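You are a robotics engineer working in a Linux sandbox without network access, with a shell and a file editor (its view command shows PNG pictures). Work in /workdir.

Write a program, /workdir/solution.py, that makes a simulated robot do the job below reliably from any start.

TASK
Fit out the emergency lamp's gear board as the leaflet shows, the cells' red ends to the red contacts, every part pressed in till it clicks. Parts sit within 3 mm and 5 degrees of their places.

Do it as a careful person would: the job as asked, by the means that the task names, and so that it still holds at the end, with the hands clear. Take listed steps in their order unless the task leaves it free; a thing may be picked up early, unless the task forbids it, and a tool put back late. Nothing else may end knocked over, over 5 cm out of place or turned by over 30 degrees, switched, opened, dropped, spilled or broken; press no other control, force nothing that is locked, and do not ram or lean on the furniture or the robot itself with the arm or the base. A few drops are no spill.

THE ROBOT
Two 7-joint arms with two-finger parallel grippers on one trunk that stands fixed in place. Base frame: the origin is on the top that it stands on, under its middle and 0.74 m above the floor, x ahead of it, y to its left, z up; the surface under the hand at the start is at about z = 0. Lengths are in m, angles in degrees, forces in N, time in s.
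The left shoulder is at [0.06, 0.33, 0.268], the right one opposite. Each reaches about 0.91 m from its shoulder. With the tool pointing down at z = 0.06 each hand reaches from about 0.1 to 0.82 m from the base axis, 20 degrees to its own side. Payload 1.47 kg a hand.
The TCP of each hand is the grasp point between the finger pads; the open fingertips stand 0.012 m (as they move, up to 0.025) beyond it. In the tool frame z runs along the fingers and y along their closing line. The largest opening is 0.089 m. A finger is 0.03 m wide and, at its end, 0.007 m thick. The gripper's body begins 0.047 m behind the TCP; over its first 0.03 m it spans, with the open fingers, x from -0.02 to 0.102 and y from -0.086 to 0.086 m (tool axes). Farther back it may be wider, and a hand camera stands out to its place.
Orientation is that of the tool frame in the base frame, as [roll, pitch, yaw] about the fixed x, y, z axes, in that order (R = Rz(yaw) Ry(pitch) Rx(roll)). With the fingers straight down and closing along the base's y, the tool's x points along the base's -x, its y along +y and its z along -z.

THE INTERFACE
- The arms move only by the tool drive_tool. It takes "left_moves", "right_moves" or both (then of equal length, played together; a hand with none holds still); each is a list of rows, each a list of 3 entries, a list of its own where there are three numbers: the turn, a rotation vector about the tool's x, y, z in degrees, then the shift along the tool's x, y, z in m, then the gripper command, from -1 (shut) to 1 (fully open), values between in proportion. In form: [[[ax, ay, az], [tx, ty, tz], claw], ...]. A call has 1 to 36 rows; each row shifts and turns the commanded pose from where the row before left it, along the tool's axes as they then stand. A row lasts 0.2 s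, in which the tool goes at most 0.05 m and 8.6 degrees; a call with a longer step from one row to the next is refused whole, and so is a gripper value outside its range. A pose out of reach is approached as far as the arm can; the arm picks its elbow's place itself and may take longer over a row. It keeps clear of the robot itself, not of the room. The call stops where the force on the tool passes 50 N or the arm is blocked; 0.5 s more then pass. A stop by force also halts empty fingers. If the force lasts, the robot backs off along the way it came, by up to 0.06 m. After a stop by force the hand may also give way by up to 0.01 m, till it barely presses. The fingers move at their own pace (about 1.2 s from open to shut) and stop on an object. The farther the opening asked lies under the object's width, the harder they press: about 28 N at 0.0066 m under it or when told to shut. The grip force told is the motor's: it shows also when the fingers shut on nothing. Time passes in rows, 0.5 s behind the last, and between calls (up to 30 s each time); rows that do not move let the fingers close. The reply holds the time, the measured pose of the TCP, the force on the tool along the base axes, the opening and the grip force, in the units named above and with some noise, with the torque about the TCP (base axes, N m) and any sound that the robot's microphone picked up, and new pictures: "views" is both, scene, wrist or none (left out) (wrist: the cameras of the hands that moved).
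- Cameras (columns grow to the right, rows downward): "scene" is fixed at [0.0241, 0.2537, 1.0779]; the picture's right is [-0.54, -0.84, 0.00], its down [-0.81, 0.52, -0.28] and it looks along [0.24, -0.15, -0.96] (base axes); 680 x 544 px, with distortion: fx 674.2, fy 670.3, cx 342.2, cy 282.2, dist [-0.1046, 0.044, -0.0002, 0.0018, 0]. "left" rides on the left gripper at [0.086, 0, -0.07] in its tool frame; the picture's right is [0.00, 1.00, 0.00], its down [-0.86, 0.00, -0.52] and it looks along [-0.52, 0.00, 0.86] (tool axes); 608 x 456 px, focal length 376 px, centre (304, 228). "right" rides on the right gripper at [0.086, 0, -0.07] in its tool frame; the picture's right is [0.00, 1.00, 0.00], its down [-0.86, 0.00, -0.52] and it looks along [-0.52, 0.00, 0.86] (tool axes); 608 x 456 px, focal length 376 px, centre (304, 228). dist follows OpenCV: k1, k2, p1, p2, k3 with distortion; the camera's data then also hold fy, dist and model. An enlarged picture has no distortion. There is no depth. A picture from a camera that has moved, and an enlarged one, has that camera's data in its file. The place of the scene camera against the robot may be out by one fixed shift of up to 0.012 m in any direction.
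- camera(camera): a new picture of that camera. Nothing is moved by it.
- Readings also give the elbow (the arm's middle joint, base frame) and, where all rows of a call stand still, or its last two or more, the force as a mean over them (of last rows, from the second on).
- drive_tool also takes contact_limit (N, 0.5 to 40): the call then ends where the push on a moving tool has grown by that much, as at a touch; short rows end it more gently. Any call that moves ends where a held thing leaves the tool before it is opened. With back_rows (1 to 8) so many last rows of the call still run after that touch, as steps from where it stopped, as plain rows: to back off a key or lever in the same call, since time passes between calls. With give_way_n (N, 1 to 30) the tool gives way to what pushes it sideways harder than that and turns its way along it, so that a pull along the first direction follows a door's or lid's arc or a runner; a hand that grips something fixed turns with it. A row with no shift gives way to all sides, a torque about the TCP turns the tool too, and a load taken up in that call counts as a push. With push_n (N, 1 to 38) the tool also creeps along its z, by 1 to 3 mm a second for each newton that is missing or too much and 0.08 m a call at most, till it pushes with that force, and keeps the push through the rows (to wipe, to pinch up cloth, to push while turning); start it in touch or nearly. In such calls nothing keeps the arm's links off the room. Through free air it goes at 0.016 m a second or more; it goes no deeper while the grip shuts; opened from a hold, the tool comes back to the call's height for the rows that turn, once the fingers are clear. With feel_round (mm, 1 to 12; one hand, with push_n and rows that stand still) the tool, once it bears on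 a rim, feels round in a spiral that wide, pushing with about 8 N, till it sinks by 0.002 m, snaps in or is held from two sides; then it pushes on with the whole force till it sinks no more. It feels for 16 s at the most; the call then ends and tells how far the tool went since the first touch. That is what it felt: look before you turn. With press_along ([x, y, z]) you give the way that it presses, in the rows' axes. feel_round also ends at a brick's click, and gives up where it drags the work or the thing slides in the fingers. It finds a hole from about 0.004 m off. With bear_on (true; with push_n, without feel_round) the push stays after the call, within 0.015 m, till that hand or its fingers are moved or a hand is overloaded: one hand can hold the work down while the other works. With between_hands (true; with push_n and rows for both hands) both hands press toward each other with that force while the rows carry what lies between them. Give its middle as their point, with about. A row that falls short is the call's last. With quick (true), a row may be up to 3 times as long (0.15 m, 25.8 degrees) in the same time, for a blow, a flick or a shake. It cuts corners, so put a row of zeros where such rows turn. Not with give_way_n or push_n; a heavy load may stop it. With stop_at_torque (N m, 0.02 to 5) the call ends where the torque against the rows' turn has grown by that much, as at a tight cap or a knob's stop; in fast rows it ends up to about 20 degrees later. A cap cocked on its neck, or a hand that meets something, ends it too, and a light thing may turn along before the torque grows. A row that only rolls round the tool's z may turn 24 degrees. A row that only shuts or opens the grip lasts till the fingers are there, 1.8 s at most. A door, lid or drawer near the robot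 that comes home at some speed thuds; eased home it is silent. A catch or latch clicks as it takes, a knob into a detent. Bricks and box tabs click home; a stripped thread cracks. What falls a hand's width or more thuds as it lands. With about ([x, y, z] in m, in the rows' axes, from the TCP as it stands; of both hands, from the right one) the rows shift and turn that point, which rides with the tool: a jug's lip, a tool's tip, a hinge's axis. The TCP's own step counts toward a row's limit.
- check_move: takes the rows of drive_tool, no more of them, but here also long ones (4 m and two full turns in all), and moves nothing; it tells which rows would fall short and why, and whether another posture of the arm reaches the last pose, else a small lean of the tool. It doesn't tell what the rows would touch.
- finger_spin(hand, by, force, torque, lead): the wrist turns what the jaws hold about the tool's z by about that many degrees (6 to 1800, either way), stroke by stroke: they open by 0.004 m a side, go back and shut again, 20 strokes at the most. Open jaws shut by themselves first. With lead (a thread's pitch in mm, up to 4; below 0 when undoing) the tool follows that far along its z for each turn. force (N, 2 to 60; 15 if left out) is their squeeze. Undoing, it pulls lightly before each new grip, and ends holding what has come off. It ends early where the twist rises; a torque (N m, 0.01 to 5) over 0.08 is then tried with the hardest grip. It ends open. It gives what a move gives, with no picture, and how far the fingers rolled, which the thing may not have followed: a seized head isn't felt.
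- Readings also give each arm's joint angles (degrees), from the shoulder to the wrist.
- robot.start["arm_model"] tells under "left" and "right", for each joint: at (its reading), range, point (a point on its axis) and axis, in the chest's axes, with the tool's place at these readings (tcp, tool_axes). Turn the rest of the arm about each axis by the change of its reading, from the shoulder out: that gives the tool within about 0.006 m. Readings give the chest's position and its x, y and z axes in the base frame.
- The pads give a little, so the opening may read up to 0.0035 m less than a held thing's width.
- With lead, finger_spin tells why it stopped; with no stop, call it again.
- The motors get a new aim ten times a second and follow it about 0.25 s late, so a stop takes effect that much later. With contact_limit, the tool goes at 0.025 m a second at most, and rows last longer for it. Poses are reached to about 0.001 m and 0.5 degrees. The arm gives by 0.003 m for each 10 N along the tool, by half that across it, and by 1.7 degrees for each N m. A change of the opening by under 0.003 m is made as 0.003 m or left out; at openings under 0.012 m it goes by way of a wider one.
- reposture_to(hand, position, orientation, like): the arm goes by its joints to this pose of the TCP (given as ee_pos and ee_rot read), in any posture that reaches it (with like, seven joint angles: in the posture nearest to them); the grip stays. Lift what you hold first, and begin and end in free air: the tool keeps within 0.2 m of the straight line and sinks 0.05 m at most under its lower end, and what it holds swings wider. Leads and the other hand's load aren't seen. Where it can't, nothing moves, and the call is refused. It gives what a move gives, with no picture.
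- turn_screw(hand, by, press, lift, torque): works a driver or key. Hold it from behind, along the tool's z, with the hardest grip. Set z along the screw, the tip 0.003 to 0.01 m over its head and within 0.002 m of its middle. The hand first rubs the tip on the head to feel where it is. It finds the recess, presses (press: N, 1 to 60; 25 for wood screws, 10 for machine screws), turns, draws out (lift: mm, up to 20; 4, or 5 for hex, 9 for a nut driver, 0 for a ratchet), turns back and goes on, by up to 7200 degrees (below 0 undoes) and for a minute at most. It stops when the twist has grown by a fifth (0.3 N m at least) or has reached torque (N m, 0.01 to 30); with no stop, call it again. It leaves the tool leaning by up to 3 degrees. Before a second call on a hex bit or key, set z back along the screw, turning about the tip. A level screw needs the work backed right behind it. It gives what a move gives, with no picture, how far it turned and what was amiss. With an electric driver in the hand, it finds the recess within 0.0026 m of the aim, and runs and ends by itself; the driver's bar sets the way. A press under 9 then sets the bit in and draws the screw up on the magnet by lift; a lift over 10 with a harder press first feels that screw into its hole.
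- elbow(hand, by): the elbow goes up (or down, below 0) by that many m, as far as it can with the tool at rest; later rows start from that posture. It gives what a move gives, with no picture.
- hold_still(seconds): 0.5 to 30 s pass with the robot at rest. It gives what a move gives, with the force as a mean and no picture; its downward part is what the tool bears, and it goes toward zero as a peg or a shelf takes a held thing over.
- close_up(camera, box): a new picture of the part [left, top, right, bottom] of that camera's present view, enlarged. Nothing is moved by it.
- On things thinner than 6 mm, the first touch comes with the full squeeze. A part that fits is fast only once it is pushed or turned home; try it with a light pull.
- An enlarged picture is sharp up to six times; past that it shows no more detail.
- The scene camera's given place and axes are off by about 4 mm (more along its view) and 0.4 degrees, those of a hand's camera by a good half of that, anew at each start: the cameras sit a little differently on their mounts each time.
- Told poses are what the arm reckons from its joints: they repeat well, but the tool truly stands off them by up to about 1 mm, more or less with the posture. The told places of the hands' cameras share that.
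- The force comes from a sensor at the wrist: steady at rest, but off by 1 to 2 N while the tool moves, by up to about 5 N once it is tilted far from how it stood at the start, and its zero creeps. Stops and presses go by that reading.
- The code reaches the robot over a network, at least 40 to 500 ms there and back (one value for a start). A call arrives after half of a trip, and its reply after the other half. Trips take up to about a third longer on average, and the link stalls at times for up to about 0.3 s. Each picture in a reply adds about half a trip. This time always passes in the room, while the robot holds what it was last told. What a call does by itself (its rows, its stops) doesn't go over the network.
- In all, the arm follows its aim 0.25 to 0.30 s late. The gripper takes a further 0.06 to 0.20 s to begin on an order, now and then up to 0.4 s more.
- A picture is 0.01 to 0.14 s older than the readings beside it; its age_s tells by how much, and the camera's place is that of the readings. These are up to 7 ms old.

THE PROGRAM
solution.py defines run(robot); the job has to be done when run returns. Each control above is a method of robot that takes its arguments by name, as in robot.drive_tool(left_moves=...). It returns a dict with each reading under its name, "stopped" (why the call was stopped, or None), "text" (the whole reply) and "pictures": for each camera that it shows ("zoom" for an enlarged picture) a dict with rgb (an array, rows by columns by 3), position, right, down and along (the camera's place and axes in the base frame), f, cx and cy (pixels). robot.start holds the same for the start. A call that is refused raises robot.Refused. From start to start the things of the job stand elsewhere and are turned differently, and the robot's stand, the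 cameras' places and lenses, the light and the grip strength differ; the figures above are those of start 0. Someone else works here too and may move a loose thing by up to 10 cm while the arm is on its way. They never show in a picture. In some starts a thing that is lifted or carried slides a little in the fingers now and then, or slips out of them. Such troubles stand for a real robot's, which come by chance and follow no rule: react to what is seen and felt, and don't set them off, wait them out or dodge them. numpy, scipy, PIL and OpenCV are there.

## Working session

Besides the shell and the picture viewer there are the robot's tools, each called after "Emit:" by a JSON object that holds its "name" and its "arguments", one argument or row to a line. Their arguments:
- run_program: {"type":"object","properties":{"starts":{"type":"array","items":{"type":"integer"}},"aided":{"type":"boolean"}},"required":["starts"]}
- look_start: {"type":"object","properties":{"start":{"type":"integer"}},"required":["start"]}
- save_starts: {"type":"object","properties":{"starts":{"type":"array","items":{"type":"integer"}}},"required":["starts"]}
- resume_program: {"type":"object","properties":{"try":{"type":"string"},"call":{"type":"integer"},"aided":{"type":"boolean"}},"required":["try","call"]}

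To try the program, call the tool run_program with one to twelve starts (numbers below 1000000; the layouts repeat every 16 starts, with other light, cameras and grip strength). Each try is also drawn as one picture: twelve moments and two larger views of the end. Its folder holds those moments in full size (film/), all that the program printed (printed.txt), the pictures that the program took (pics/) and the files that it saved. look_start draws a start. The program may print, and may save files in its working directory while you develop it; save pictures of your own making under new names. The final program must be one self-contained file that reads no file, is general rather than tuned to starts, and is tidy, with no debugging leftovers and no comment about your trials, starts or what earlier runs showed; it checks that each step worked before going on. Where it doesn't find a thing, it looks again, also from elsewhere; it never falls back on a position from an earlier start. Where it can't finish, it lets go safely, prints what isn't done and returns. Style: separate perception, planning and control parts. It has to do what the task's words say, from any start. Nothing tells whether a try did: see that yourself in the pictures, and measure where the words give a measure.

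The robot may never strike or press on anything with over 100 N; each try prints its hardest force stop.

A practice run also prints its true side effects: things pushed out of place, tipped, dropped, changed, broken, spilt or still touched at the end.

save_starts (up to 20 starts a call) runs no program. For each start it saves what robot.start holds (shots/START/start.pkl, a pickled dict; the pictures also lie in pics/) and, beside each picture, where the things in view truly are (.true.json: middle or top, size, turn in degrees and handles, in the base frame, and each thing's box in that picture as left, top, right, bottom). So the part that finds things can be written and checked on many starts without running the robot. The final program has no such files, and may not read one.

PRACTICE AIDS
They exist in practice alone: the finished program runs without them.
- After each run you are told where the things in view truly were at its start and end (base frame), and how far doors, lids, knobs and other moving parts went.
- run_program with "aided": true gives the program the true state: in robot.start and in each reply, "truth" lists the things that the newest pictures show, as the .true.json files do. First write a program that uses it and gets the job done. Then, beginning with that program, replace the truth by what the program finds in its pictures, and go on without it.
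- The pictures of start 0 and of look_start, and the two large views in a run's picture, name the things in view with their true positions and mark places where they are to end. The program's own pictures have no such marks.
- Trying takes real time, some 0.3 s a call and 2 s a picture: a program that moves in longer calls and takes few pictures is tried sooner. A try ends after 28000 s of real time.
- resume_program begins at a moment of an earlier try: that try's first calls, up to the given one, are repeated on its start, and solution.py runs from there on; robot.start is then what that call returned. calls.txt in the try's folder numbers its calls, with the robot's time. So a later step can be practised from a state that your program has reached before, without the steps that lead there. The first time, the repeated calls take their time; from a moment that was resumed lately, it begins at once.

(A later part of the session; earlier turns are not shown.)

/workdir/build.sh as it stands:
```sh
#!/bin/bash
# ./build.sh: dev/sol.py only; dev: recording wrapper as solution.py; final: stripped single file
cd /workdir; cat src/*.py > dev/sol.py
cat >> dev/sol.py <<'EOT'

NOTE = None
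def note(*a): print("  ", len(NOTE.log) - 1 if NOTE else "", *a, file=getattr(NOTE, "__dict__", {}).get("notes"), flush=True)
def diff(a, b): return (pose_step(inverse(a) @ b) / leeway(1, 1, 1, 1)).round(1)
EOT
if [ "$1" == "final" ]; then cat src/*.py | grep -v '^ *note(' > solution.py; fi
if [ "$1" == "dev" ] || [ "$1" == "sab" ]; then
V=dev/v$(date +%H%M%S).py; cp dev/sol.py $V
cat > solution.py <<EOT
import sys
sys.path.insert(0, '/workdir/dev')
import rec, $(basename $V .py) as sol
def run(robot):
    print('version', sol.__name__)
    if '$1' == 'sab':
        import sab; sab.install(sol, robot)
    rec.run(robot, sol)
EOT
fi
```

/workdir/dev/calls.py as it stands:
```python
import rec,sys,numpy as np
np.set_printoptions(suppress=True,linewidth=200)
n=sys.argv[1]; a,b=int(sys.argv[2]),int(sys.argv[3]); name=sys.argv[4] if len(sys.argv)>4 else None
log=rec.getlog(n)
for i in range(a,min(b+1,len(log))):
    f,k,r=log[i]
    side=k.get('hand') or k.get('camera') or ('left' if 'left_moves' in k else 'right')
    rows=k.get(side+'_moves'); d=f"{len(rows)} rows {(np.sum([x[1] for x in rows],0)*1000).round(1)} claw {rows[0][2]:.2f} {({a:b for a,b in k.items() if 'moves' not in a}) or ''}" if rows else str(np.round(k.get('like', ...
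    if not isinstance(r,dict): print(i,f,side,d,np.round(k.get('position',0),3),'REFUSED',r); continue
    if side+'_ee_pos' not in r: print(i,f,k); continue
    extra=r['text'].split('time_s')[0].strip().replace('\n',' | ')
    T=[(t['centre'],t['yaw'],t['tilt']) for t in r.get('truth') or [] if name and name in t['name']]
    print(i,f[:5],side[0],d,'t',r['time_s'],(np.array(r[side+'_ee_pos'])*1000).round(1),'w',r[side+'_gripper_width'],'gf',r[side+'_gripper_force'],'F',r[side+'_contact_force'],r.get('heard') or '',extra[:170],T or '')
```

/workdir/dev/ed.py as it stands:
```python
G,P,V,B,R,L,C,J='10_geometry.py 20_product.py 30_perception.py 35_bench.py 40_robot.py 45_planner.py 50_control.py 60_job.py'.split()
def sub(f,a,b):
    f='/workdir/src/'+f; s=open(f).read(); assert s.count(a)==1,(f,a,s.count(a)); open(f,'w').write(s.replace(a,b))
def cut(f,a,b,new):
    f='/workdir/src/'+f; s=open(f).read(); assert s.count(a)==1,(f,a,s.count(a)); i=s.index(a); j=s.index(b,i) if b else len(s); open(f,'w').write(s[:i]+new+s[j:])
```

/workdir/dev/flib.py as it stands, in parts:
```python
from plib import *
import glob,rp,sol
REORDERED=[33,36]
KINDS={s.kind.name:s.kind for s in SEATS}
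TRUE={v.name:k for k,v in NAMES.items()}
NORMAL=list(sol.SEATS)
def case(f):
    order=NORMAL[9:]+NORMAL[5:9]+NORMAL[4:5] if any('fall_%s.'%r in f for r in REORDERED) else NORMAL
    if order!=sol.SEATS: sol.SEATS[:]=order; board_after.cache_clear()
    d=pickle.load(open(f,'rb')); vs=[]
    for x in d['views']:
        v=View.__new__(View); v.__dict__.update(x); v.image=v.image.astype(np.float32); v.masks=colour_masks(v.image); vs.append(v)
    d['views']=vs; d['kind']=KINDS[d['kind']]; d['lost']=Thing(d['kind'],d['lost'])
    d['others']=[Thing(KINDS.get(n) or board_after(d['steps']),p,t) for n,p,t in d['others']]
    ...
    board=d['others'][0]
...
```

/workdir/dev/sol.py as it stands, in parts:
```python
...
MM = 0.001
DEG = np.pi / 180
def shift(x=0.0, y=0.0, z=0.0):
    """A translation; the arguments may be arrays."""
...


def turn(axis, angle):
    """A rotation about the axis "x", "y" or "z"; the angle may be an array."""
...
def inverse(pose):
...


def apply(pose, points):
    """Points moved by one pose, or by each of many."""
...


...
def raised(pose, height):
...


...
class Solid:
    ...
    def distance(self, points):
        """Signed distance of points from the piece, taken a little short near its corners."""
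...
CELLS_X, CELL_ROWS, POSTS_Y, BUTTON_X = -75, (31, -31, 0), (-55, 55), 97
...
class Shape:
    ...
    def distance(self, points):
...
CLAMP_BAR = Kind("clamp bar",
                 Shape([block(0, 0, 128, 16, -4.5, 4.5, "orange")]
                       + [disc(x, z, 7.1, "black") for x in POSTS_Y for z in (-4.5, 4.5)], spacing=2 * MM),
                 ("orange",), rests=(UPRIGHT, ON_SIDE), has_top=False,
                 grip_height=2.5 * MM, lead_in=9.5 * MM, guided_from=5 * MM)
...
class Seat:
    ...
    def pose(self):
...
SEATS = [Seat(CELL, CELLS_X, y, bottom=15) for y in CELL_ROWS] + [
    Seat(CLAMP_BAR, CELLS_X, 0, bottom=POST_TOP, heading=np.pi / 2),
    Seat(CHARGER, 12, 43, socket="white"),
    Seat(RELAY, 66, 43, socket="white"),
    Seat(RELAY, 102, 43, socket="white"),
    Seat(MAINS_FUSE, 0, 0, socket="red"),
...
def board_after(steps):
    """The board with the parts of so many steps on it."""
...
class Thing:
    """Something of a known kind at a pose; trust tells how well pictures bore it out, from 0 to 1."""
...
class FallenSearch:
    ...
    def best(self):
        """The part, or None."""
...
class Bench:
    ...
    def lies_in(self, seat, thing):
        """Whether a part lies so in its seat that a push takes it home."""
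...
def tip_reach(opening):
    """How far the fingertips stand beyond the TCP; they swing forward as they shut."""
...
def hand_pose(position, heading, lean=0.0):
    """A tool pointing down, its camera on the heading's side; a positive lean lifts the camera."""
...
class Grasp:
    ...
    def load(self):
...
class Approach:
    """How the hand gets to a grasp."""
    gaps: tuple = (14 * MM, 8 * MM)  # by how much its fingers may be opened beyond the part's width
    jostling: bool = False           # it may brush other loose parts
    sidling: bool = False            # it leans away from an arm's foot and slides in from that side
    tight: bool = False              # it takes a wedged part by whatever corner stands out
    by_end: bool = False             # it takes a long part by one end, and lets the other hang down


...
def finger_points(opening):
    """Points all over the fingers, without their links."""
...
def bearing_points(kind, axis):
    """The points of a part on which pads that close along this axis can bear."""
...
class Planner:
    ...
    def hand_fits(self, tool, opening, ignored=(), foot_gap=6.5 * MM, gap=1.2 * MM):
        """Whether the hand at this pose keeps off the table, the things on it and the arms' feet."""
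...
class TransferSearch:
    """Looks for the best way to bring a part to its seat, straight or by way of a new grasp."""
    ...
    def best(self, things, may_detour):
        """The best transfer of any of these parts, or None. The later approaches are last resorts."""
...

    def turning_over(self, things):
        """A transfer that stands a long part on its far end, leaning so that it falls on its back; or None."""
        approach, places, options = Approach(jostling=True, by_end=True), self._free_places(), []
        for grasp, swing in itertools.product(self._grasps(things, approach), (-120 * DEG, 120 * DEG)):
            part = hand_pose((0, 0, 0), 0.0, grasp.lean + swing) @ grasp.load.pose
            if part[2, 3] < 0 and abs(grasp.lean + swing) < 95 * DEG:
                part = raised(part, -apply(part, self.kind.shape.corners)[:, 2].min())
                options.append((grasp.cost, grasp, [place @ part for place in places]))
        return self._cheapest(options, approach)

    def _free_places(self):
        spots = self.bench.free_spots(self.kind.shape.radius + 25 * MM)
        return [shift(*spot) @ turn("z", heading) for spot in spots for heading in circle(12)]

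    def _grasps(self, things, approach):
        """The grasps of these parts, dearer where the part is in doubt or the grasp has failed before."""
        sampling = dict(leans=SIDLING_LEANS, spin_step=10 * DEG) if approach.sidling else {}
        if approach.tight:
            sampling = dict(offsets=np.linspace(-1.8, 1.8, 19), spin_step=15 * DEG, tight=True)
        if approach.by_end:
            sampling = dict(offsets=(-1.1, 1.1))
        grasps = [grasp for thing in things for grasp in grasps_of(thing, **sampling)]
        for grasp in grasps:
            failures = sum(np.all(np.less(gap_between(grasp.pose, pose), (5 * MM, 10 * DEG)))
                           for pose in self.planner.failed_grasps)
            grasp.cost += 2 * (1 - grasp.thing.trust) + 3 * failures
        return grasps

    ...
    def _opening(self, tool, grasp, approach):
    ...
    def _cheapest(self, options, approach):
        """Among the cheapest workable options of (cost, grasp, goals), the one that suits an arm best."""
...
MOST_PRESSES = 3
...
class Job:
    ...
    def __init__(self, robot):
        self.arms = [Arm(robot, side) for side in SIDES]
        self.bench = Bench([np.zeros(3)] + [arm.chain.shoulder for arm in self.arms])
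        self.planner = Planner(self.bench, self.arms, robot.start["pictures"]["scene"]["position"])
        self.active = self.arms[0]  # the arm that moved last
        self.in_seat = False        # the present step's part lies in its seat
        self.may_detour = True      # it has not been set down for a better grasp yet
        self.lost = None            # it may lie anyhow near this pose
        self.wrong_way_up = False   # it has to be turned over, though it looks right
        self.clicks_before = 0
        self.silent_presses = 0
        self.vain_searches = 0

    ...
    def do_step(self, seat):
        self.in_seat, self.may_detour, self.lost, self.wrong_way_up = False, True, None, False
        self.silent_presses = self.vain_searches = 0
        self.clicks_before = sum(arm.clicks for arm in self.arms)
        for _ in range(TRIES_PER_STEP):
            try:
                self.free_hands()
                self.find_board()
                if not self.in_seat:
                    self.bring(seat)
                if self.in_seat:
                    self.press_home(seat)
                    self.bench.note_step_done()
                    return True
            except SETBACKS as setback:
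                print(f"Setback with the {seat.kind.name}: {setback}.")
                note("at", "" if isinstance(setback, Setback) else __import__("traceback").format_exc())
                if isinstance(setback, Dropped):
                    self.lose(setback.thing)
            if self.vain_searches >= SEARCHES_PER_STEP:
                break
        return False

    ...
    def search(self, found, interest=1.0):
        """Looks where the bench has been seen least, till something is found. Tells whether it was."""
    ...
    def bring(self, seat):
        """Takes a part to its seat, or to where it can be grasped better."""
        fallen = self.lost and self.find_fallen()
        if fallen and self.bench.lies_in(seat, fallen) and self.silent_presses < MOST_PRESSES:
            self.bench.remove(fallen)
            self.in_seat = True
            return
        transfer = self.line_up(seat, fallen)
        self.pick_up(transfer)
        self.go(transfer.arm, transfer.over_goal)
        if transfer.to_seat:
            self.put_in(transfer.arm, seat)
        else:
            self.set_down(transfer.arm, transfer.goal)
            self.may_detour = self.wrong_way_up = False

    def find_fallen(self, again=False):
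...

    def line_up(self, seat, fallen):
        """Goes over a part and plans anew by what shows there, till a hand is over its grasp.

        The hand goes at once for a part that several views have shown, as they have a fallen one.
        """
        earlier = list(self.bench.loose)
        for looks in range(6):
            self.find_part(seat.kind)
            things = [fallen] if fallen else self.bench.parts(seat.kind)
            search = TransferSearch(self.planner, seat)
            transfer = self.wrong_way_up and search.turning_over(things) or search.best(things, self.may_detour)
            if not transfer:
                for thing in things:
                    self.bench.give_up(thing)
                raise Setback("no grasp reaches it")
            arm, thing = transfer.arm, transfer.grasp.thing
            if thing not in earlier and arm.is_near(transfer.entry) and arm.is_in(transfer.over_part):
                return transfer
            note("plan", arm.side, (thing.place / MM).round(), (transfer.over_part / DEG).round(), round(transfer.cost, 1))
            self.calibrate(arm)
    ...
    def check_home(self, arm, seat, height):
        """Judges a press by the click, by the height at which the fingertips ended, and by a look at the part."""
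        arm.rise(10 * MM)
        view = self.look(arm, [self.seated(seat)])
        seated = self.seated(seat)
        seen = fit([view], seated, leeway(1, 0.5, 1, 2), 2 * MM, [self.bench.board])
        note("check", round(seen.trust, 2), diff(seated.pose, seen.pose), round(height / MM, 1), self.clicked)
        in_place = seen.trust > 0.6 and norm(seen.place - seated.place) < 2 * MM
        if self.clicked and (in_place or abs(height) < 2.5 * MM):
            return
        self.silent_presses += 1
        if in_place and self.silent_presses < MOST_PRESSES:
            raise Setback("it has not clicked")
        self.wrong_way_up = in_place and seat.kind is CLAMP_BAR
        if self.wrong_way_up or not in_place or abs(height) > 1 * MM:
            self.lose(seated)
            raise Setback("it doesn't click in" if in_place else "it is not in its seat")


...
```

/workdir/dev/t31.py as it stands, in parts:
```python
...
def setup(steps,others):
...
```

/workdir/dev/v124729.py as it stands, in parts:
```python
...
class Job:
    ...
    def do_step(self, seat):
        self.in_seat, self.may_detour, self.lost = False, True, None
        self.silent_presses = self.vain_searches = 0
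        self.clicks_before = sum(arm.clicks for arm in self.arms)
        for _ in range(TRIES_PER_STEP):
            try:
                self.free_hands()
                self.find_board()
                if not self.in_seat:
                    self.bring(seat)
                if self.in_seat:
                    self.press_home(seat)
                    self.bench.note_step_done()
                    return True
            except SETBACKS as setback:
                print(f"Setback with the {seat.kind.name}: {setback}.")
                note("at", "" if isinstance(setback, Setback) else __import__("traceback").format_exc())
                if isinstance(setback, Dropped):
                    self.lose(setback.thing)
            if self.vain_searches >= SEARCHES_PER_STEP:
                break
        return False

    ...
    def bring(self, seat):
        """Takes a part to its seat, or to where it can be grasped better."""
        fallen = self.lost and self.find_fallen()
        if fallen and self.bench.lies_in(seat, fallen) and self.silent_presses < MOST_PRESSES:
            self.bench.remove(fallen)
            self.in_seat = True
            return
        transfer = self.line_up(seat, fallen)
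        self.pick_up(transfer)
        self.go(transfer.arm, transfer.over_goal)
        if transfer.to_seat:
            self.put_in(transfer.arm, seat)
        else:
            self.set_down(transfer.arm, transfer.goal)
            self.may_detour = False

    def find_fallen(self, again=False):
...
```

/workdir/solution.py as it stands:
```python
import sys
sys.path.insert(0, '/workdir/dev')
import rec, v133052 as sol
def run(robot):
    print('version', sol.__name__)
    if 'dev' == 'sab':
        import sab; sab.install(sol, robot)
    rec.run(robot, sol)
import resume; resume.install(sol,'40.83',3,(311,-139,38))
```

Emit:
{"name": "resume_program", "arguments": {
  "try": "040_start83",
  "call": 418,
  "aided": true
}}

```text
start 83: the program ran to its end; ended at 1442 s after 515 calls; force stops 3, the hardest at 50 N; side effects: none; picture: runs/041_start83/film.png
truly, at the start (base frame, m): gear board middle [0.278, -0.071, 0.022], turned 116.0 degrees; charger module middle [0.326, -0.474, 0.019], turned -115.0 degrees; plug-in relay middle [0.374, -0.37, 0.019], turned -114.0 degrees; plug-in relay middle [0.252, -0.468, 0.019], turned -116.0 degrees; mains fuse middle [0.31, -0.347, 0.016], turned -112.0 degrees; battery fuse middle [0.218, -0.384, 0.016], turned -118.0 degrees; narrow terminal block middle [0.189, -0.441, 0.015], turned -111.0 degrees; medium terminal block middle [0.279, -0.408, 0.015], turned -119.0 degrees; wide terminal block middle [0.246, -0.318, 0.015], turned -110.0 degrees; battery cell middle [0.132, 0.229, 0.009], turned -143.0 degrees; battery cell middle [0.423, 0.13, 0.009], turned 178.0 degrees; test button cap middle [0.07, 0.068, 0.007], turned 157.0 degrees; leaflet middle [0.587, -0.078, 0.133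], turned -87.0 degrees; cell rack middle [0.302, 0.172, 0.005], turned -92.0 degrees; reflector cup middle [0.337, -0.89, 0.021], turned -90.0 degrees; reflector cup middle [0.409, -0.888, 0.021], turned -90.0 degrees
truly, at the end (base frame, m): gear board middle [0.278, -0.072, 0.022], turned 116.0 degrees; charger module middle [0.326, -0.474, 0.019], turned -115.0 degrees; plug-in relay middle [0.374, -0.37, 0.019], turned -114.0 degrees; plug-in relay middle [0.252, -0.468, 0.019], turned -116.0 degrees; mains fuse middle [0.31, -0.347, 0.016], turned -112.0 degrees; battery fuse middle [0.218, -0.384, 0.016], turned -118.0 degrees; narrow terminal block middle [0.189, -0.441, 0.015], turned -111.0 degrees; medium terminal block middle [0.279, -0.408, 0.015], turned -119.0 degrees; wide terminal block middle [0.246, -0.318, 0.015], turned -110.0 degrees; battery cell middle [0.339, -0.126, 0.024], turned 116.0 degrees; battery cell middle [0.311, -0.139, 0.024], turned 116.0 degrees; battery cell middle [0.283, -0.153, 0.024], turned 116.0 degrees; cell clamp bar middle [0.311, -0.139, 0.038], turned 116.0 degrees; test button cap middle [0.07, 0.068, 0.007], turned 157.0 degrees
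version v133052
calls 516 real 1005 cpu 46 home 0
clamp bar: it has not clicked. | clamp bar: it has not clicked. | clamp bar: it doesn't click in. | clamp bar: it has not clicked. | clamp bar: it has not clicked. | clamp bar: it doesn't click in. | clamp bar: it has not clicked. | clamp bar: it has not clicked. | clamp bar: it doesn't click in. | clamp bar: it has not clicked. | clamp bar: it has not clicked. | clamp bar: it doesn't click in. | clamp bar: it has not clicked. | clamp bar: the left arm was stopped on its way. | clamp bar: it has not clicked. | clamp bar: it doesn't click in. | clamp bar: it has not clicked. | clamp bar: it has not clicked. | clamp bar: the left arm was stopped on its way. | clamp bar: the left arm was stoppe
```

```bash
cd /workdir && cut -c1-220 runs/041_start83/notes.txt | head -100
```

```text
   6 search left []
   9 search left []
   13 search left [('clam', 0.5)]
   15 search left [('clam', 0.4)]
   18 search left [('clam', 0.4)]
   21 search left [('clam', 0.4)]
   24 search left []
   32 calibration 0.7 [-0.1  0.1  0.7  0.3  0.1  0.  -0.   0.   0.   0.3  0.3  0. ]
   32 mount [-0.3  0.4  1.7  0.1  0.   0. ]
   42 fallen 1.13 0.98 1.07
   42 found clamp bar [ 311. -139.   38.] (array([ 311. , -138.7,   38.5]), 2, np.float64(0.98))
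   47 top -0.0
   57 press 0.3 [-0.4  1.7 39.5] 0
   60 check 0.94 [-0.3 -0.3  0.1 -0.2  0.2 -0.1] -0.1 False
Setback with the clamp bar: it has not clicked.
   60 at 
   64 top 0.1
   74 press 0.1 [-1.   0.4 39.2] 0
   77 check 0.94 [-0.2 -0.1  0.1 -0.2  0.1 -0. ] -0.0 False
Setback with the clamp bar: it has not clicked.
   77 at 
   81 top -0.2
   90 press -0.2 [-0.2 -0.3 35. ] 0
   93 check 0.93 [-0.2 -0.3  0.1 -0.2  0.2 -0. ] -0.1 False
Setback with the clamp bar: it doesn't click in.
   93 at 
   101 fallen 1.19 0.99 1.03
   101 found clamp bar [ 311. -139.   38.] (array([ 311. , -139. ,   38.6]), 10, np.float64(0.99))
   101 plan left [ 311. -139.   39.] [  14.   22.   43.  123.    3.   34. -103.] 3.3
   103 pick left [ 311.  -139.    38.6] -154 10 0.99 lean 15 cost 3.3 True
   107 refit 0.89 [-0.4 -0.5 -0.1 -0.1  0.2 -0. ]
   112 refit 0.97 [ 0.6  0.1  0.2 -0.   1.5 -0.4]
   115 refit 0.97 [ 0.1  0.1  0.1 -0.  -0.1 -0.3]
   115 board 0.93 [-0.  -0.3 -0.2 -0.   0.  -0. ]
   117 touch [ 0.4 -0.5 -1.6  0.1  0.2 -0.1] [ 1.1 -0.6  2.6]
   124 top -0.1
   133 press 0.2 [ 0.2  1.6 36. ] 0
   136 check 1.0 [ 0.3 -0.4  0.2  0.  -0.2  0. ] -0.2 False
Setback with the clamp bar: it has not clicked.
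   136 at 
   140 top 0.4
   149 press 0.5 [-1.3  2.8 36.6] 0
   152 check 1.0 [ 0.2 -0.   0.2  0.  -0.4  0.1] 0.3 False
Setback with the clamp bar: it has not clicked.
   152 at 
   156 top 0.2
   165 press 0.1 [ 0.3  1.3 35.8] 0
   168 check 1.0 [ 0.2 -0.4  0.2 -0.  -0.3  0.1] 0.3 False
Setback with the clamp bar: it doesn't click in.
   168 at 
   177 fallen 1.18 0.99 1.08
   177 found clamp bar [ 311. -139.   38.] (array([ 310.8, -138.7,   38.5]), 2, np.float64(0.99))
   177 plan left [ 311. -139.   38.] [ 61.  20.   1. 116.  -0.  42.  88.] 0.7
   179 pick left [ 310.8 -138.7   38.5] 26 2 0.99 lean 0 cost 0.7 True
   183 refit 0.94 [ 0.4  0.4  0.   0.8 -0.1  0. ]
   188 refit 0.95 [-0.1  0.   0.1  0.1 -0.1  0.1]
   191 refit 0.97 [ 0.   0.   0.1  0.1 -0.1 -0. ]
   191 board 0.89 [-0.1 -0.2  0.2  0.1  0.  -0. ]
   193 touch [ 0.3  0.3 -0.5 -0.1  0.1 -0.2] [0.3 0.  0.2]
   200 top -0.3
   210 press 0.0 [-0.7  0.9 37.8] 0
   213 check 0.85 [-0.4  0.4  0.1  0.   0.2  0. ] 0.0 False
Setback with the clamp bar: it has not clicked.
   213 at 
   217 top 0.1
   227 press 0.4 [-1.2  1.3 38.2] 0
   230 check 0.88 [-0.4  0.5  0.1  0.   0.2 -0. ] -0.1 False
Setback with the clamp bar: it has not clicked.
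   230 at 
   234 top 0.4
   244 press 0.2 [-1.3  1.4 38.7] 0
   247 check 0.9 [-0.4 -0.   0.2 -0.   0.2  0. ] 0.4 False
Setback with the clamp bar: it doesn't click in.
   247 at 
   255 fallen 1.17 0.99 1.07
   255 found clamp bar [ 311. -139.   38.] (array([ 311. , -139. ,   38.1]), 1, np.float64(0.99))
   255 plan left [ 311. -139.   38.] [ 61.  21.   1. 114.  -0.  45. -92.] 0.7
   257 pick left [ 311.  -139.    38.1] 26 1 0.99 lean 0 cost 0.7 True
   261 refit 0.97 [-0.2  0.3  0.6  0.3  0.   0. ]
   266 refit 0.97 [-0.3 -0.1 -0.1  0.1  0.2  0.1]
   269 refit 0.98 [-0.  -0.   0.   0.1  0.  -0. ]
   269 board 0.96 [-0.4  0.2  0.  -0.   0.  -0. ]
   271 touch [-0.5 -0.5 -0.3  0.   0.1 -0.1] [0.  0.2 0.2]
   278 top 0.2
   288 press 0.2 [-0.8  1.2 38.4] 0
   291 check 1.0 [-0.1  0.4  0.2 -0.  -0.3 -0. ] 0.2 False
Setback with the clamp bar: it has not clicked.
   291 at 
   295 top 0.1
   305 press 0.2 [-0.8  1.2 38.3] 0
   308 check 1.0 [ 0.   0.4  0.2 -0.  -0.3 -0. ] 0.1 False
Setback with the clamp bar: it has not clicked.
   308 at 
   312 top 0.1
   322 press 0.2 [-0.8  2.6 39.2] 0
   325 check 1.0 [ 0.2  0.6  0.2 -0.  -0.2  0. ] 0.1 False
Setback with the clamp bar: it doesn't click in.
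   325 at 
   334 fallen 1.14 0.99 1.07
   334 found clamp bar [ 311. -139.   38.] (array([ 311.4, -139.7,   38.4]), 2, np.float64(0.99))
```

```bash
cd /workdir/dev && grep -n "stopped" ../runs/041_start83/notes.txt | cut -c1-150; cat > t33.py <<'EOF'
from t31 import *
import sys
for bx,by,h in [(0.278,-0.071,116),(0.3,0.1,20),(0.22,0.0,-90),(0.35,-0.1,200)]:
    board=Thing(board_after(3),shift(bx,by,0)@turn('z',h*DEG))
    job=setup(3,[board]); bar=Thing(CLAMP_BAR,board.pose@sol.SEATS[3].pose); job.bench.loose=[bar]
    S=TransferSearch(job.planner,sol.SEATS[3]); ap=Approach(jostling=True,by_end=True)
    gs=S._grasps([bar],ap)
    print(len(gs),len(S._free_places()),[(round(g.lean/DEG),round(g.hold[0,3]*1000),S._opening(g.pose,g,ap) is not None) for g in gs])
    t0=time.time(); tr=S.turning_over([bar]); print(time.time()-t0, tr and (tr.arm.side,tr.grasp.lean/DEG,tr.cost,(tr.over_goal/DEG).round(),(tr.goal).round(3)))
EOF
python t33.py
```

```text
115:   385 stopped stopped in row 2 (left hand): the force on the tool passed its limit at 50 N (the readings are from after the stop); the commanded 
116:Setback with the clamp bar: the left arm was stopped on its way.
149:   495 stopped stopped in row 2 (left hand): the force on the tool passed its limit at 50 N (the readings are from after the stop); the commanded 
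150:Setback with the clamp bar: the left arm was stopped on its way.
154:   511 stopped stopped in row 2 (left hand): the force on the tool passed its limit at 50 N (the readings are from after the stop); the commanded 
155:Setback with the clamp bar: the left arm was stopped on its way.
8 48 [(-15, 43, True), (0, 49, True), (0, -49, True), (15, -43, True), (-15, -43, True), (0, -49, True), (0, 49, True), (15, 43, True)]
0.01999688148498535 None
8 48 [(-15, 43, True), (0, 49, True), (0, -49, True), (15, -43, True), (-15, -43, True), (0, -49, True), (0, 49, True), (15, 43, True)]
0.02515578269958496 None
8 48 [(-15, 43, True), (0, 49, True), (0, -49, True), (15, -43, True), (-15, -43, True), (0, -49, True), (0, 49, True), (15, 43, True)]
0.023540735244750977 None
8 48 [(-15, 43, True), (0, 49, True), (0, -49, True), (15, -43, True), (-15, -43, True), (0, -49, True), (0, 49, True), (15, 43, True)]
0.023877859115600586 None
```

```bash
cd /workdir/dev && python calls.py 41.83 378 387 | cut -c1-260; python calls.py 41.83 52 59 | cut -c1-260; cat ../src/40_robot.py
```

```text
378 drive l 3 rows [-0.  -1.5  3. ] claw -1.00  t 1265.0 [ 311.3 -139.6   67. ] w 0.0 gf 21.8 F [-0.9, 1.9, 13.1]   
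379 drive l 3 rows [-0.1 -1.6  3. ] claw -1.00  t 1266.3 [ 311.2 -139.5   67. ] w 0.0 gf 22.3 F [-1.7, 2.3, 17.7]   
380 drive l 3 rows [-0.2 -1.7  3. ] claw -1.00  t 1267.6 [ 311.2 -139.4   67. ] w 0.0 gf 22.1 F [-0.3, 0.7, 21.3]   
381 drive l 3 rows [-0.1 -1.3  3. ] claw -1.00  t 1268.9 [ 311.1 -139.4   67. ] w 0.0 gf 22.1 F [-0.5, 2.0, 25.9]   
382 drive l 3 rows [-0.  -1.6  3. ] claw -1.00  t 1270.2 [ 311.1 -139.3   67. ] w 0.0 gf 22.2 F [-0.6, 2.0, 30.1]   
383 drive l 3 rows [-0.  -1.6  3. ] claw -1.00  t 1271.4 [ 310.9 -138.9   67. ] w 0.0 gf 21.8 F [-0.2, 1.6, 33.6]   
384 drive l 3 rows [-0.  -1.5  3. ] claw -1.00  t 1272.7 [ 310.9 -138.8   67. ] w 0.0 gf 22.0 F [-0.9, 1.7, 37.9]   
385 drive l 2 rows [  0.5  12.3 -26.7] claw -1.00  t 1273.8 [ 310.8 -138.1   67.3] w 0.0 gf 22.4 F [0.2, 0.7, -0.1]   
386 drive l 3 rows [-0.  0.  0.] claw -1.00  t 1275.1 [ 310.8 -138.9   67.4] w 0.0 gf 22.5 F [0.4, 0.3, -0.5]   
387 drive l 2 rows [  0.1   0.4 -25.1] claw -1.00  t 1276.2 [ 310.4 -138.9   92.9] w 0.0 gf 22.0 F [0.1, 0.3, -0.6]   
52 drive l 3 rows [ 0.7 -1.3  3. ] claw -1.00  t 836.4 [ 311.8 -139.    67.2] w 0.0 gf 22.2 F [0.0, 1.4, 17.6]   
53 drive l 3 rows [ 0.9 -1.2  3. ] claw -1.00  t 837.7 [ 311.7 -138.9   67.2] w 0.0 gf 21.9 F [-0.5, 1.5, 21.8]   
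54 drive l 3 rows [ 0.9 -1.3  3. ] claw -1.00  t 838.9 [ 311.7 -138.9   67.2] w 0.0 gf 22.3 F [-0.7, 1.6, 26.4]   
55 drive l 3 rows [ 0.9 -1.3  3. ] claw -1.00  t 840.2 [ 311.7 -138.8   67.2] w 0.0 gf 22.3 F [-1.3, 1.3, 30.9]   
56 drive l 3 rows [ 0.7 -1.4  3. ] claw -1.00  t 841.5 [ 311.6 -138.7   67.2] w 0.0 gf 22.1 F [-0.2, -0.1, 34.1]   
57 drive l 3 rows [ 0.6 -1.1  3. ] claw -1.00  t 842.8 [ 311.6 -138.7   67.2] w 0.0 gf 22.3 F [-0.4, 1.6, 39.3]   
58 drive l 2 rows [ -6.2  10.5 -26.9] claw -1.00  t 843.9 [ 311.7 -138.9   67.2] w 0.0 gf 20.3 F [-0.1, 0.1, 0.8]   
59 drive l 2 rows [ -0.    0.  -35.1] claw -1.00  t 845.0 [ 311.7 -138.5  102.4] w 0.0 gf 19.9 F [0.2, -0.1, -0.7]   
# =============================================================================
# Planning: the arms, the room, and the ways through it
# =============================================================================

SIDES = ("left", "right")
POINTING_DOWN = turn("x", np.pi)
UPPER_ARM = np.array([0.0525, 0.0, 0.293])
FOREARM = np.array([-0.0775, 0.0, 0.3425])
WRIST = np.array([-0.076, 0.0, 0.2473])

# Capsules round the right arm's links as (link, one end, other end, radius); link 7 is the tool.
LINK_CAPSULES = [
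    (0, (0, 0, -0.268), (0, 0, -0.06), 0.048),
    (0, (0.014, 0, -0.22), (0.014, 0, -0.22), 0.054),
    (0, (0.014, 0, -0.187), (0.014, 0, -0.187), 0.060),
    (0, (0.008, 0, -0.14), (0.008, 0, -0.14), 0.052),
    (1, (0, -0.008, 0), (0, 0.03, 0), 0.058),
    (2, (0, 0.075, 0), (0, 0.075, 0.09), 0.048),
    (2, (0, 0.06, 0.11), (0, 0, 0.16), 0.046),
    (3, (0, 0, 0.19), (0.0525, 0, 0.293), 0.048),
    (4, (0, -0.07, 0), (-0.0775, -0.06, 0.07), 0.047),
    (4, (-0.0775, -0.03, 0.08), (-0.0775, 0, 0.16), 0.044),
    (5, (0, -0.01, -0.15), (0, -0.07, -0.09), 0.040),
    (5, (0, -0.07, -0.05), (0, -0.06, 0), 0.040),
    (6, (0, -0.02, 0), (-0.076, 0, 0), 0.042),
    (6, (-0.076, 0, -0.02), (-0.076, 0, 0.08), 0.044),
    (7, (0, -0.012, -0.115), (0, 0.012, -0.115), 0.042),
    (7, (0, -0.025, -0.075), (0, 0.025, -0.075), 0.028),
    (7, (0.045, 0, -0.10), (0.086, 0, -0.075), 0.021),
]
TRUNK_CAPSULES = [
    ((0, 0, 0.0), (0, 0, 0.035), 0.054),
    ((0.048, 0.015, 0.068), (-0.11, 0.015, 0.068), 0.020),
    ((0.048, -0.015, 0.068), (-0.11, -0.015, 0.068), 0.020),
    ((0, 0, 0.08), (-0.20, 0, 0.80), 0.028),
]
TRUNK_BALLS = np.vstack([capsule_balls(*capsule) for capsule in TRUNK_CAPSULES])
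HAND_BALLS = np.vstack([capsule_balls(*capsule) for link, *capsule in LINK_CAPSULES if link == 7])
FOOT_COLLAR = turned(14, 0, [(36, 131), (85, 131)], facets=48)  # the widest part of an arm's foot
FINGER_WIDTH = 31 * MM


def tip_reach(opening):
    """How far the fingertips stand beyond the TCP; they swing forward as they shut."""
    return np.sqrt(0.055 ** 2 - (opening / 2 - 0.009) ** 2) - 0.030


def finger_solids(opening):
    """The fingers in the tool frame: plate, backing, knuckle and link of each."""
    tip, inner = tip_reach(opening) / MM, opening / 2 / MM
    return [block(0, side * (inner + (near + far) / 2), width, far - near, tip - top, tip - bottom)
            for side in (-1, 1)
            for width, near, far, bottom, top in ((31, 0, 7, 0, 38), (17, 7, 13, 8, 38), (29, 2, 19, 38, 70),
                                                  (18, 19, 48, 48, 85))]


def finger_balls(opening):
    tip, inner = tip_reach(opening), opening / 2
    return np.array([[0, side * (inner + out), tip - up, radius] for side in (-1, 1)
                     for out, up, radius in ((0.003, 0.014, 0.016), (0.008, 0.038, 0.017), (0.020, 0.068, 0.023))])


def hand_pose(position, heading, lean=0.0):
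    """A tool pointing down, its camera on the heading's side; a positive lean lifts the camera."""
    return shift(*position) @ turn("z", heading) @ POINTING_DOWN @ turn("y", lean)


class Chain:
    """Kinematics and outline of one arm. The left arm mirrors the right one."""

    def __init__(self, side, start):
        model = start["arm_model"][side]
        self.mirror = np.sign(model["axis"][0][2])
        self.signs = np.array([self.mirror, 1] * 3 + [self.mirror])
        self.shoulder = np.add(model["point"][0], start["chest position"])
        self.limits = np.array(model["range"]) * DEG
        balls = [(link, ball * [1, self.mirror, 1, 1])
                 for link, *capsule in LINK_CAPSULES for ball in capsule_balls(*capsule)]
        self.ball_links = np.array([link for link, _ in balls])
        self.link_balls = np.array([ball for _, ball in balls])

    def frames(self, joints):
        """The frames of the foot, the six links and the tool, for one posture or many."""
        a = np.moveaxis(np.asarray(joints) * self.signs, -1, 0)
        steps = [turn("z", a[0]), turn("y", a[1]), turn("z", a[2]), shift(*UPPER_ARM) @ turn("y", a[3]),
                 shift(*FOREARM) @ turn("z", a[4]), turn("y", a[5]), shift(*WRIST) @ turn("z", a[6] + np.pi)]
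        foot = np.broadcast_to(shift(*self.shoulder), steps[0].shape)
        return np.stack(list(itertools.accumulate(steps, np.matmul, initial=foot)), -3)

    def tool(self, joints):
        return self.frames(joints)[..., 7, :, :]

    def downward(self, tool, depth):
        """The change of aim for a straight push; the arm yields toward its shoulder, so the aim leans that way too."""
        return depth * (0.4 * unit((self.shoulder - place_of(tool)) * [1, 1, 0]) - [0, 0, 1])

    def balls(self, joints, extra):
        """Centres, radii and link numbers of the outline, with extra balls given in the tool frame."""
        balls, links = np.vstack([self.link_balls, extra]), np.r_[self.ball_links, np.full(len(extra), 7)]
        frames = self.frames(joints)[..., links, :3, :]
        return np.einsum("...kij,kj->...ki", frames[..., :3], balls[:, :3]) + frames[..., 3], balls[:, 3], links

    def allows(self, joints):
        """Which postures keep off the joints' stops and have the elbow up."""
        margins = np.array([7, 7, 7, 1.7, 7, 7, 12]) * DEG
        within = ((joints > self.limits[:, 0] + margins) & (joints < self.limits[:, 1] - margins)).all(1)
        untwisted = (np.abs(joints[:, [0, 2, 4]]) < np.array([140, 110, 70]) * DEG).all(1)
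        return within & untwisted & (joints[:, 5] > -40 * DEG)

    def followed(self, joints, pose):
        """The postures that these become as the tool goes to a pose nearby, and which of them get there."""
        for _ in range(4):
            frames = self.frames(joints)[:, 1:]
            axes = np.where(np.arange(7)[:, None] % 2, frames[..., :3, 1], frames[..., :3, 2]) * self.signs[:, None]
            rates = np.concatenate([np.cross(axes, place_of(frames[:, 6:]) - place_of(frames)), axes], -1)
            misses = np.c_[place_of(pose) - place_of(frames[:, 6]),
                           Rotation.from_matrix(pose[:3, :3] @ np.swapaxes(frames[:, 6, :3, :3], 1, 2)).as_rotvec()]
            damped = np.swapaxes(rates, 1, 2) @ rates + 1e-5 * np.eye(6)
            joints = joints + (rates @ np.linalg.solve(damped, misses[..., None]))[..., 0]
        return joints, self.allows(joints) & (norm(misses) < 2 * MM)

    def postures(self, pose):
        """The elbow-up postures that reach a pose, sampled along the last joint."""
        a7 = np.arange(-174, 175, 2) * DEG
        wrist = pose @ turn("z", -np.pi - a7) @ shift(*-WRIST)
        span = place_of(wrist) - self.shoulder
        upper, fore = norm(UPPER_ARM), norm(FOREARM)
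        bend = (norm(span) ** 2 - upper ** 2 - fore ** 2) / (2 * upper * fore)
        a4 = (np.arccos(np.clip(bend, -1, 1)) + np.arctan2(UPPER_ARM[0], UPPER_ARM[2])
              - np.arctan2(FOREARM[0], FOREARM[2]))
        from_elbow = apply(turn("y", -a4), UPPER_ARM) + FOREARM
        from_wrist = np.einsum("nji,nj->ni", wrist[:, :3, :3], span)
        square = from_elbow[:, 0] ** 2 - from_wrist[:, 1] ** 2
        across = np.sign(from_elbow[:, 0]) * np.sqrt(np.maximum(square, 0))
        found = []
        for reach in (across, -across):
            a6 = wrap(np.arctan2(reach, from_elbow[:, 2]) - np.arctan2(from_wrist[:, 0], from_wrist[:, 2]))
            a5 = wrap(np.arctan2(0, from_elbow[:, 0]) - np.arctan2(from_wrist[:, 1], reach))
            rest = wrist @ turn("y", -a6) @ turn("z", -a5) @ turn("y", -a4)
            for way in (1, -1):
                a1 = np.arctan2(way * rest[:, 1, 2], way * rest[:, 0, 2])
                a2 = way * np.arccos(np.clip(rest[:, 2, 2], -1, 1))
                a3 = np.arctan2(way * rest[:, 2, 1], -way * rest[:, 2, 0])
                joints = np.stack([a1, a2, a3, a4, a5, a6, a7], 1) * self.signs
                found.append(joints[(np.abs(bend) < 0.98) & (square > 0)])
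        joints = np.vstack(found)
        return joints[self.allows(joints)]
```

```bash
cd /workdir/dev && cat > _e.py <<'EOF'
from ed import *
sub(L, '''    by_end: bool = False             # it takes a long part by one end, and lets the other hang down
''', '''    by_end: bool = False             # it takes a long part by one end and lets the other hang down
''')
cut(L, '    def turning_over(self, things):', '    def _free_places(self):', '''    def turning_over(self, bar):
        """A transfer that takes the bar off its posts and stands it on end, leaning so that it falls on its back."""
        places, options = self._free_places(), []
        for end, lean in itertools.product(bar.kind.alike, (45 * DEG, 60 * DEG)):
            grasp = Grasp(bar, end @ hand_pose((POSTS_Y[0] * MM, 0, 0), 0.0, lean), bar.kind.shape.size[1], lean, 0)
            part = hand_pose((0, 0, 0), 0.0, lean - 120 * DEG) @ grasp.load.pose
            part = raised(part, -apply(part, bar.kind.shape.corners)[:, 2].min())
            options.append((0, grasp, [place @ part for place in places]))
        return self._cheapest(options, Approach(jostling=True, by_end=True))

''')
sub(L, '''        if approach.by_end:
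            sampling = dict(offsets=(-1.1, 1.1))
''', '')
sub(J, '''        self.wrong_way_up = False   # it has to be turned over, though it looks right
''', '')
sub(J, '''        self.in_seat, self.may_detour, self.lost, self.wrong_way_up = False, True, None, False
''', '''        self.in_seat, self.may_detour, self.lost = False, True, None
''')
sub(J, '''            self.may_detour = self.wrong_way_up = False
''', '''            self.may_detour = False
''')
sub(J, '''            transfer = self.wrong_way_up and search.turning_over(things) or search.best(things, self.may_detour)
''', '''            transfer = turn_over and search.turning_over(things[0]) or search.best(things, self.may_detour)
''')
sub(J, '''        self.wrong_way_up = in_place and seat.kind is CLAMP_BAR
        if self.wrong_way_up or not in_place or abs(height) > 1 * MM:
''', '''        if not in_place or abs(height) > 1 * MM or seat.kind is CLAMP_BAR:
''')
sub(J, '''        if fallen and self.bench.lies_in(seat, fallen) and self.silent_presses < MOST_PRESSES:
''', '''        lies_in = fallen and self.bench.lies_in(seat, fallen)
        if lies_in and self.silent_presses < MOST_PRESSES:
''')
sub(J, '''        transfer = self.line_up(seat, fallen)
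''', '''        # The clamp bar looks the same upside down, but then it doesn't click.
        transfer = self.line_up(seat, fallen, turn_over=lies_in and seat.kind is CLAMP_BAR)
''')
sub(J, "def line_up(self, seat, fallen):", "def line_up(self, seat, fallen, turn_over):")
EOF
python _e.py && cd .. && ./build.sh && cd dev && cat > t33.py <<'EOF'
from t31 import *
import sys
rng=np.random.default_rng(0)
for bx,by,h in [(0.278,-0.071,116)]+[(rng.uniform(0.2,0.36),rng.uniform(-.15,.15),rng.uniform(0,360)) for _ in range(12)]:
    board=Thing(board_after(3),shift(bx,by,0)@turn('z',h*DEG))
    job=setup(3,[board]); bar=Thing(CLAMP_BAR,board.pose@sol.SEATS[3].pose); job.bench.loose=[bar]
    S=TransferSearch(job.planner,sol.SEATS[3])
    t0=time.time(); tr=S.turning_over(bar); print(round(time.time()-t0,1), tr and (tr.arm.side,round(tr.grasp.lean/DEG),round(tr.opening/MM),round(tr.cost,1),(tr.over_part/DEG).round(),(tr.over_goal/DEG).round(),(tr.goal[:3,3]).round(3)))
EOF
python t33.py
```

```text
0.0 None
0.0 None
0.0 None
0.0 None
0.0 None
0.0 None
0.0 None
0.0 None
0.0 None
0.0 None
0.0 None
0.0 None
0.0 None
```

```bash
cd /workdir/dev && cat > _t.py <<'EOF'
from t31 import *
board=Thing(board_after(3),shift(0.278,-0.071,0)@turn('z',116*DEG))
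job=setup(3,[board]); bar=Thing(CLAMP_BAR,board.pose@sol.SEATS[3].pose); job.bench.loose=[bar]
for lean in (30,45,52,60):
  for x in (50,55,60,64):
    for z in (0,3,6,9):
        hold=hand_pose((-x*MM,0,z*MM),0.0,lean*DEG); tool=bar.pose@hold
        out=[]
        for op in (16,30):
            tips=apply(tool,finger_points(op*MM)); out.append(round(board.distance(tips).min()/MM,1))
        body=apply(tool,HAND_BALLS[:,:3])
        pts=bearing_points(CLAMP_BAR,1); X,_,Z=apply(inverse(hold),pts).T
        borne=((np.abs(X)<FINGER_WIDTH/2)&(Z<tip_reach(0.016)-1.5*MM)).sum()
        print(lean,x,z,out,round((body[:,2]-HAND_BALLS[:,3]).min()/MM),borne,job.planner.hand_fits(tool,0.03,[bar]))
EOF
python _t.py
```

```text
30 50 0 [np.float64(-5.8), np.float64(-6.1)] 75 64 False
30 50 3 [np.float64(-8.4), np.float64(-8.7)] 78 68 False
30 50 6 [np.float64(-7.0), np.float64(-6.7)] 81 71 False
30 50 9 [np.float64(-4.4), np.float64(-4.1)] 84 71 False
30 55 0 [np.float64(-8.3), np.float64(-8.7)] 75 54 False
30 55 3 [np.float64(-6.8), np.float64(-6.5)] 78 58 False
30 55 6 [np.float64(-4.5), np.float64(-4.2)] 81 61 False
30 55 9 [np.float64(-2.0), np.float64(-1.7)] 84 64 False
30 60 0 [np.float64(-6.0), np.float64(-5.8)] 75 44 False
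30 60 3 [np.float64(-4.6), np.float64(-4.3)] 78 48 False
30 60 6 [np.float64(-2.1), np.float64(-1.8)] 81 52 False
30 60 9 [np.float64(0.4), np.float64(0.7)] 84 55 False
30 64 0 [np.float64(-2.0), np.float64(-1.8)] 75 36 False
30 64 3 [np.float64(-1.3), np.float64(-1.0)] 78 40 False
30 64 6 [np.float64(0.4), np.float64(0.7)] 81 44 False
30 64 9 [np.float64(2.5), np.float64(2.9)] 84 47 True
45 50 0 [np.float64(-7.5), np.float64(-7.8)] 63 74 False
45 50 3 [np.float64(-8.2), np.float64(-8.0)] 66 77 False
45 50 6 [np.float64(-6.2), np.float64(-5.9)] 69 79 False
45 50 9 [np.float64(-4.2), np.float64(-3.9)] 72 71 False
45 55 0 [np.float64(-7.0), np.float64(-6.7)] 63 62 False
45 55 3 [np.float64(-4.9), np.float64(-4.6)] 66 69 False
45 55 6 [np.float64(-2.8), np.float64(-2.5)] 69 68 False
45 55 9 [np.float64(-0.6), np.float64(-0.3)] 72 66 False
45 60 0 [np.float64(-3.5), np.float64(-3.2)] 63 54 False
45 60 3 [np.float64(-1.4), np.float64(-1.1)] 66 57 False
45 60 6 [np.float64(0.7), np.float64(1.0)] 69 60 False
45 60 9 [np.float64(2.4), np.float64(2.7)] 72 54 True
45 64 0 [np.float64(-0.8), np.float64(-0.5)] 63 46 False
45 64 3 [np.float64(1.5), np.float64(1.8)] 66 49 True
45 64 6 [np.float64(2.5), np.float64(3.8)] 69 52 True
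45 64 9 [np.float64(2.5), np.float64(4.6)] 72 46 True
52 50 0 [np.float64(-7.7), np.float64(-7.8)] 56 79 False
52 50 3 [np.float64(-8.5), np.float64(-8.2)] 59 80 False
52 50 6 [np.float64(-6.4), np.float64(-6.1)] 62 78 False
52 50 9 [np.float64(-4.8), np.float64(-4.5)] 65 70 False
52 55 0 [np.float64(-6.4), np.float64(-6.1)] 56 68 False
52 55 3 [np.float64(-4.6), np.float64(-4.3)] 59 70 False
52 55 6 [np.float64(-2.7), np.float64(-2.4)] 62 67 False
52 55 9 [np.float64(-0.8), np.float64(-0.6)] 65 63 False
52 60 0 [np.float64(-2.5), np.float64(-2.2)] 56 59 False
52 60 3 [np.float64(-0.6), np.float64(-0.3)] 59 60 False
52 60 6 [np.float64(1.2), np.float64(0.8)] 62 58 False
52 60 9 [np.float64(2.5), np.float64(3.2)] 65 53 True
52 64 0 [np.float64(-0.3), np.float64(-0.1)] 56 51 False
52 64 3 [np.float64(2.1), np.float64(2.0)] 59 52 True
52 64 6 [np.float64(2.4), np.float64(3.4)] 62 50 True
52 64 9 [np.float64(2.4), np.float64(4.5)] 65 45 True
60 50 0 [np.float64(-7.4), np.float64(-7.7)] 48 81 False
60 50 3 [np.float64(-8.6), np.float64(-8.5)] 51 78 False
60 50 6 [np.float64(-6.8), np.float64(-6.5)] 54 75 False
60 50 9 [np.float64(-6.0), np.float64(-5.7)] 57 69 False
60 55 0 [np.float64(-5.8), np.float64(-5.5)] 48 71 False
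60 55 3 [np.float64(-4.6), np.float64(-4.3)] 51 68 False
60 55 6 [np.float64(-3.2), np.float64(-2.9)] 54 64 False
60 55 9 [np.float64(-1.6), np.float64(-1.2)] 57 61 False
60 60 0 [np.float64(-1.9), np.float64(-1.6)] 48 61 False
60 60 3 [np.float64(-0.2), np.float64(-0.4)] 51 58 False
60 60 6 [np.float64(1.2), np.float64(0.2)] 54 55 False
60 60 9 [np.float64(2.0), np.float64(1.4)] 57 52 True
60 64 0 [np.float64(1.4), np.float64(0.3)] 48 53 False
60 64 3 [np.float64(2.0), np.float64(1.9)] 51 50 True
60 64 6 [np.float64(2.4), np.float64(2.6)] 54 47 True
60 64 9 [np.float64(2.4), np.float64(4.2)] 57 44 True
```

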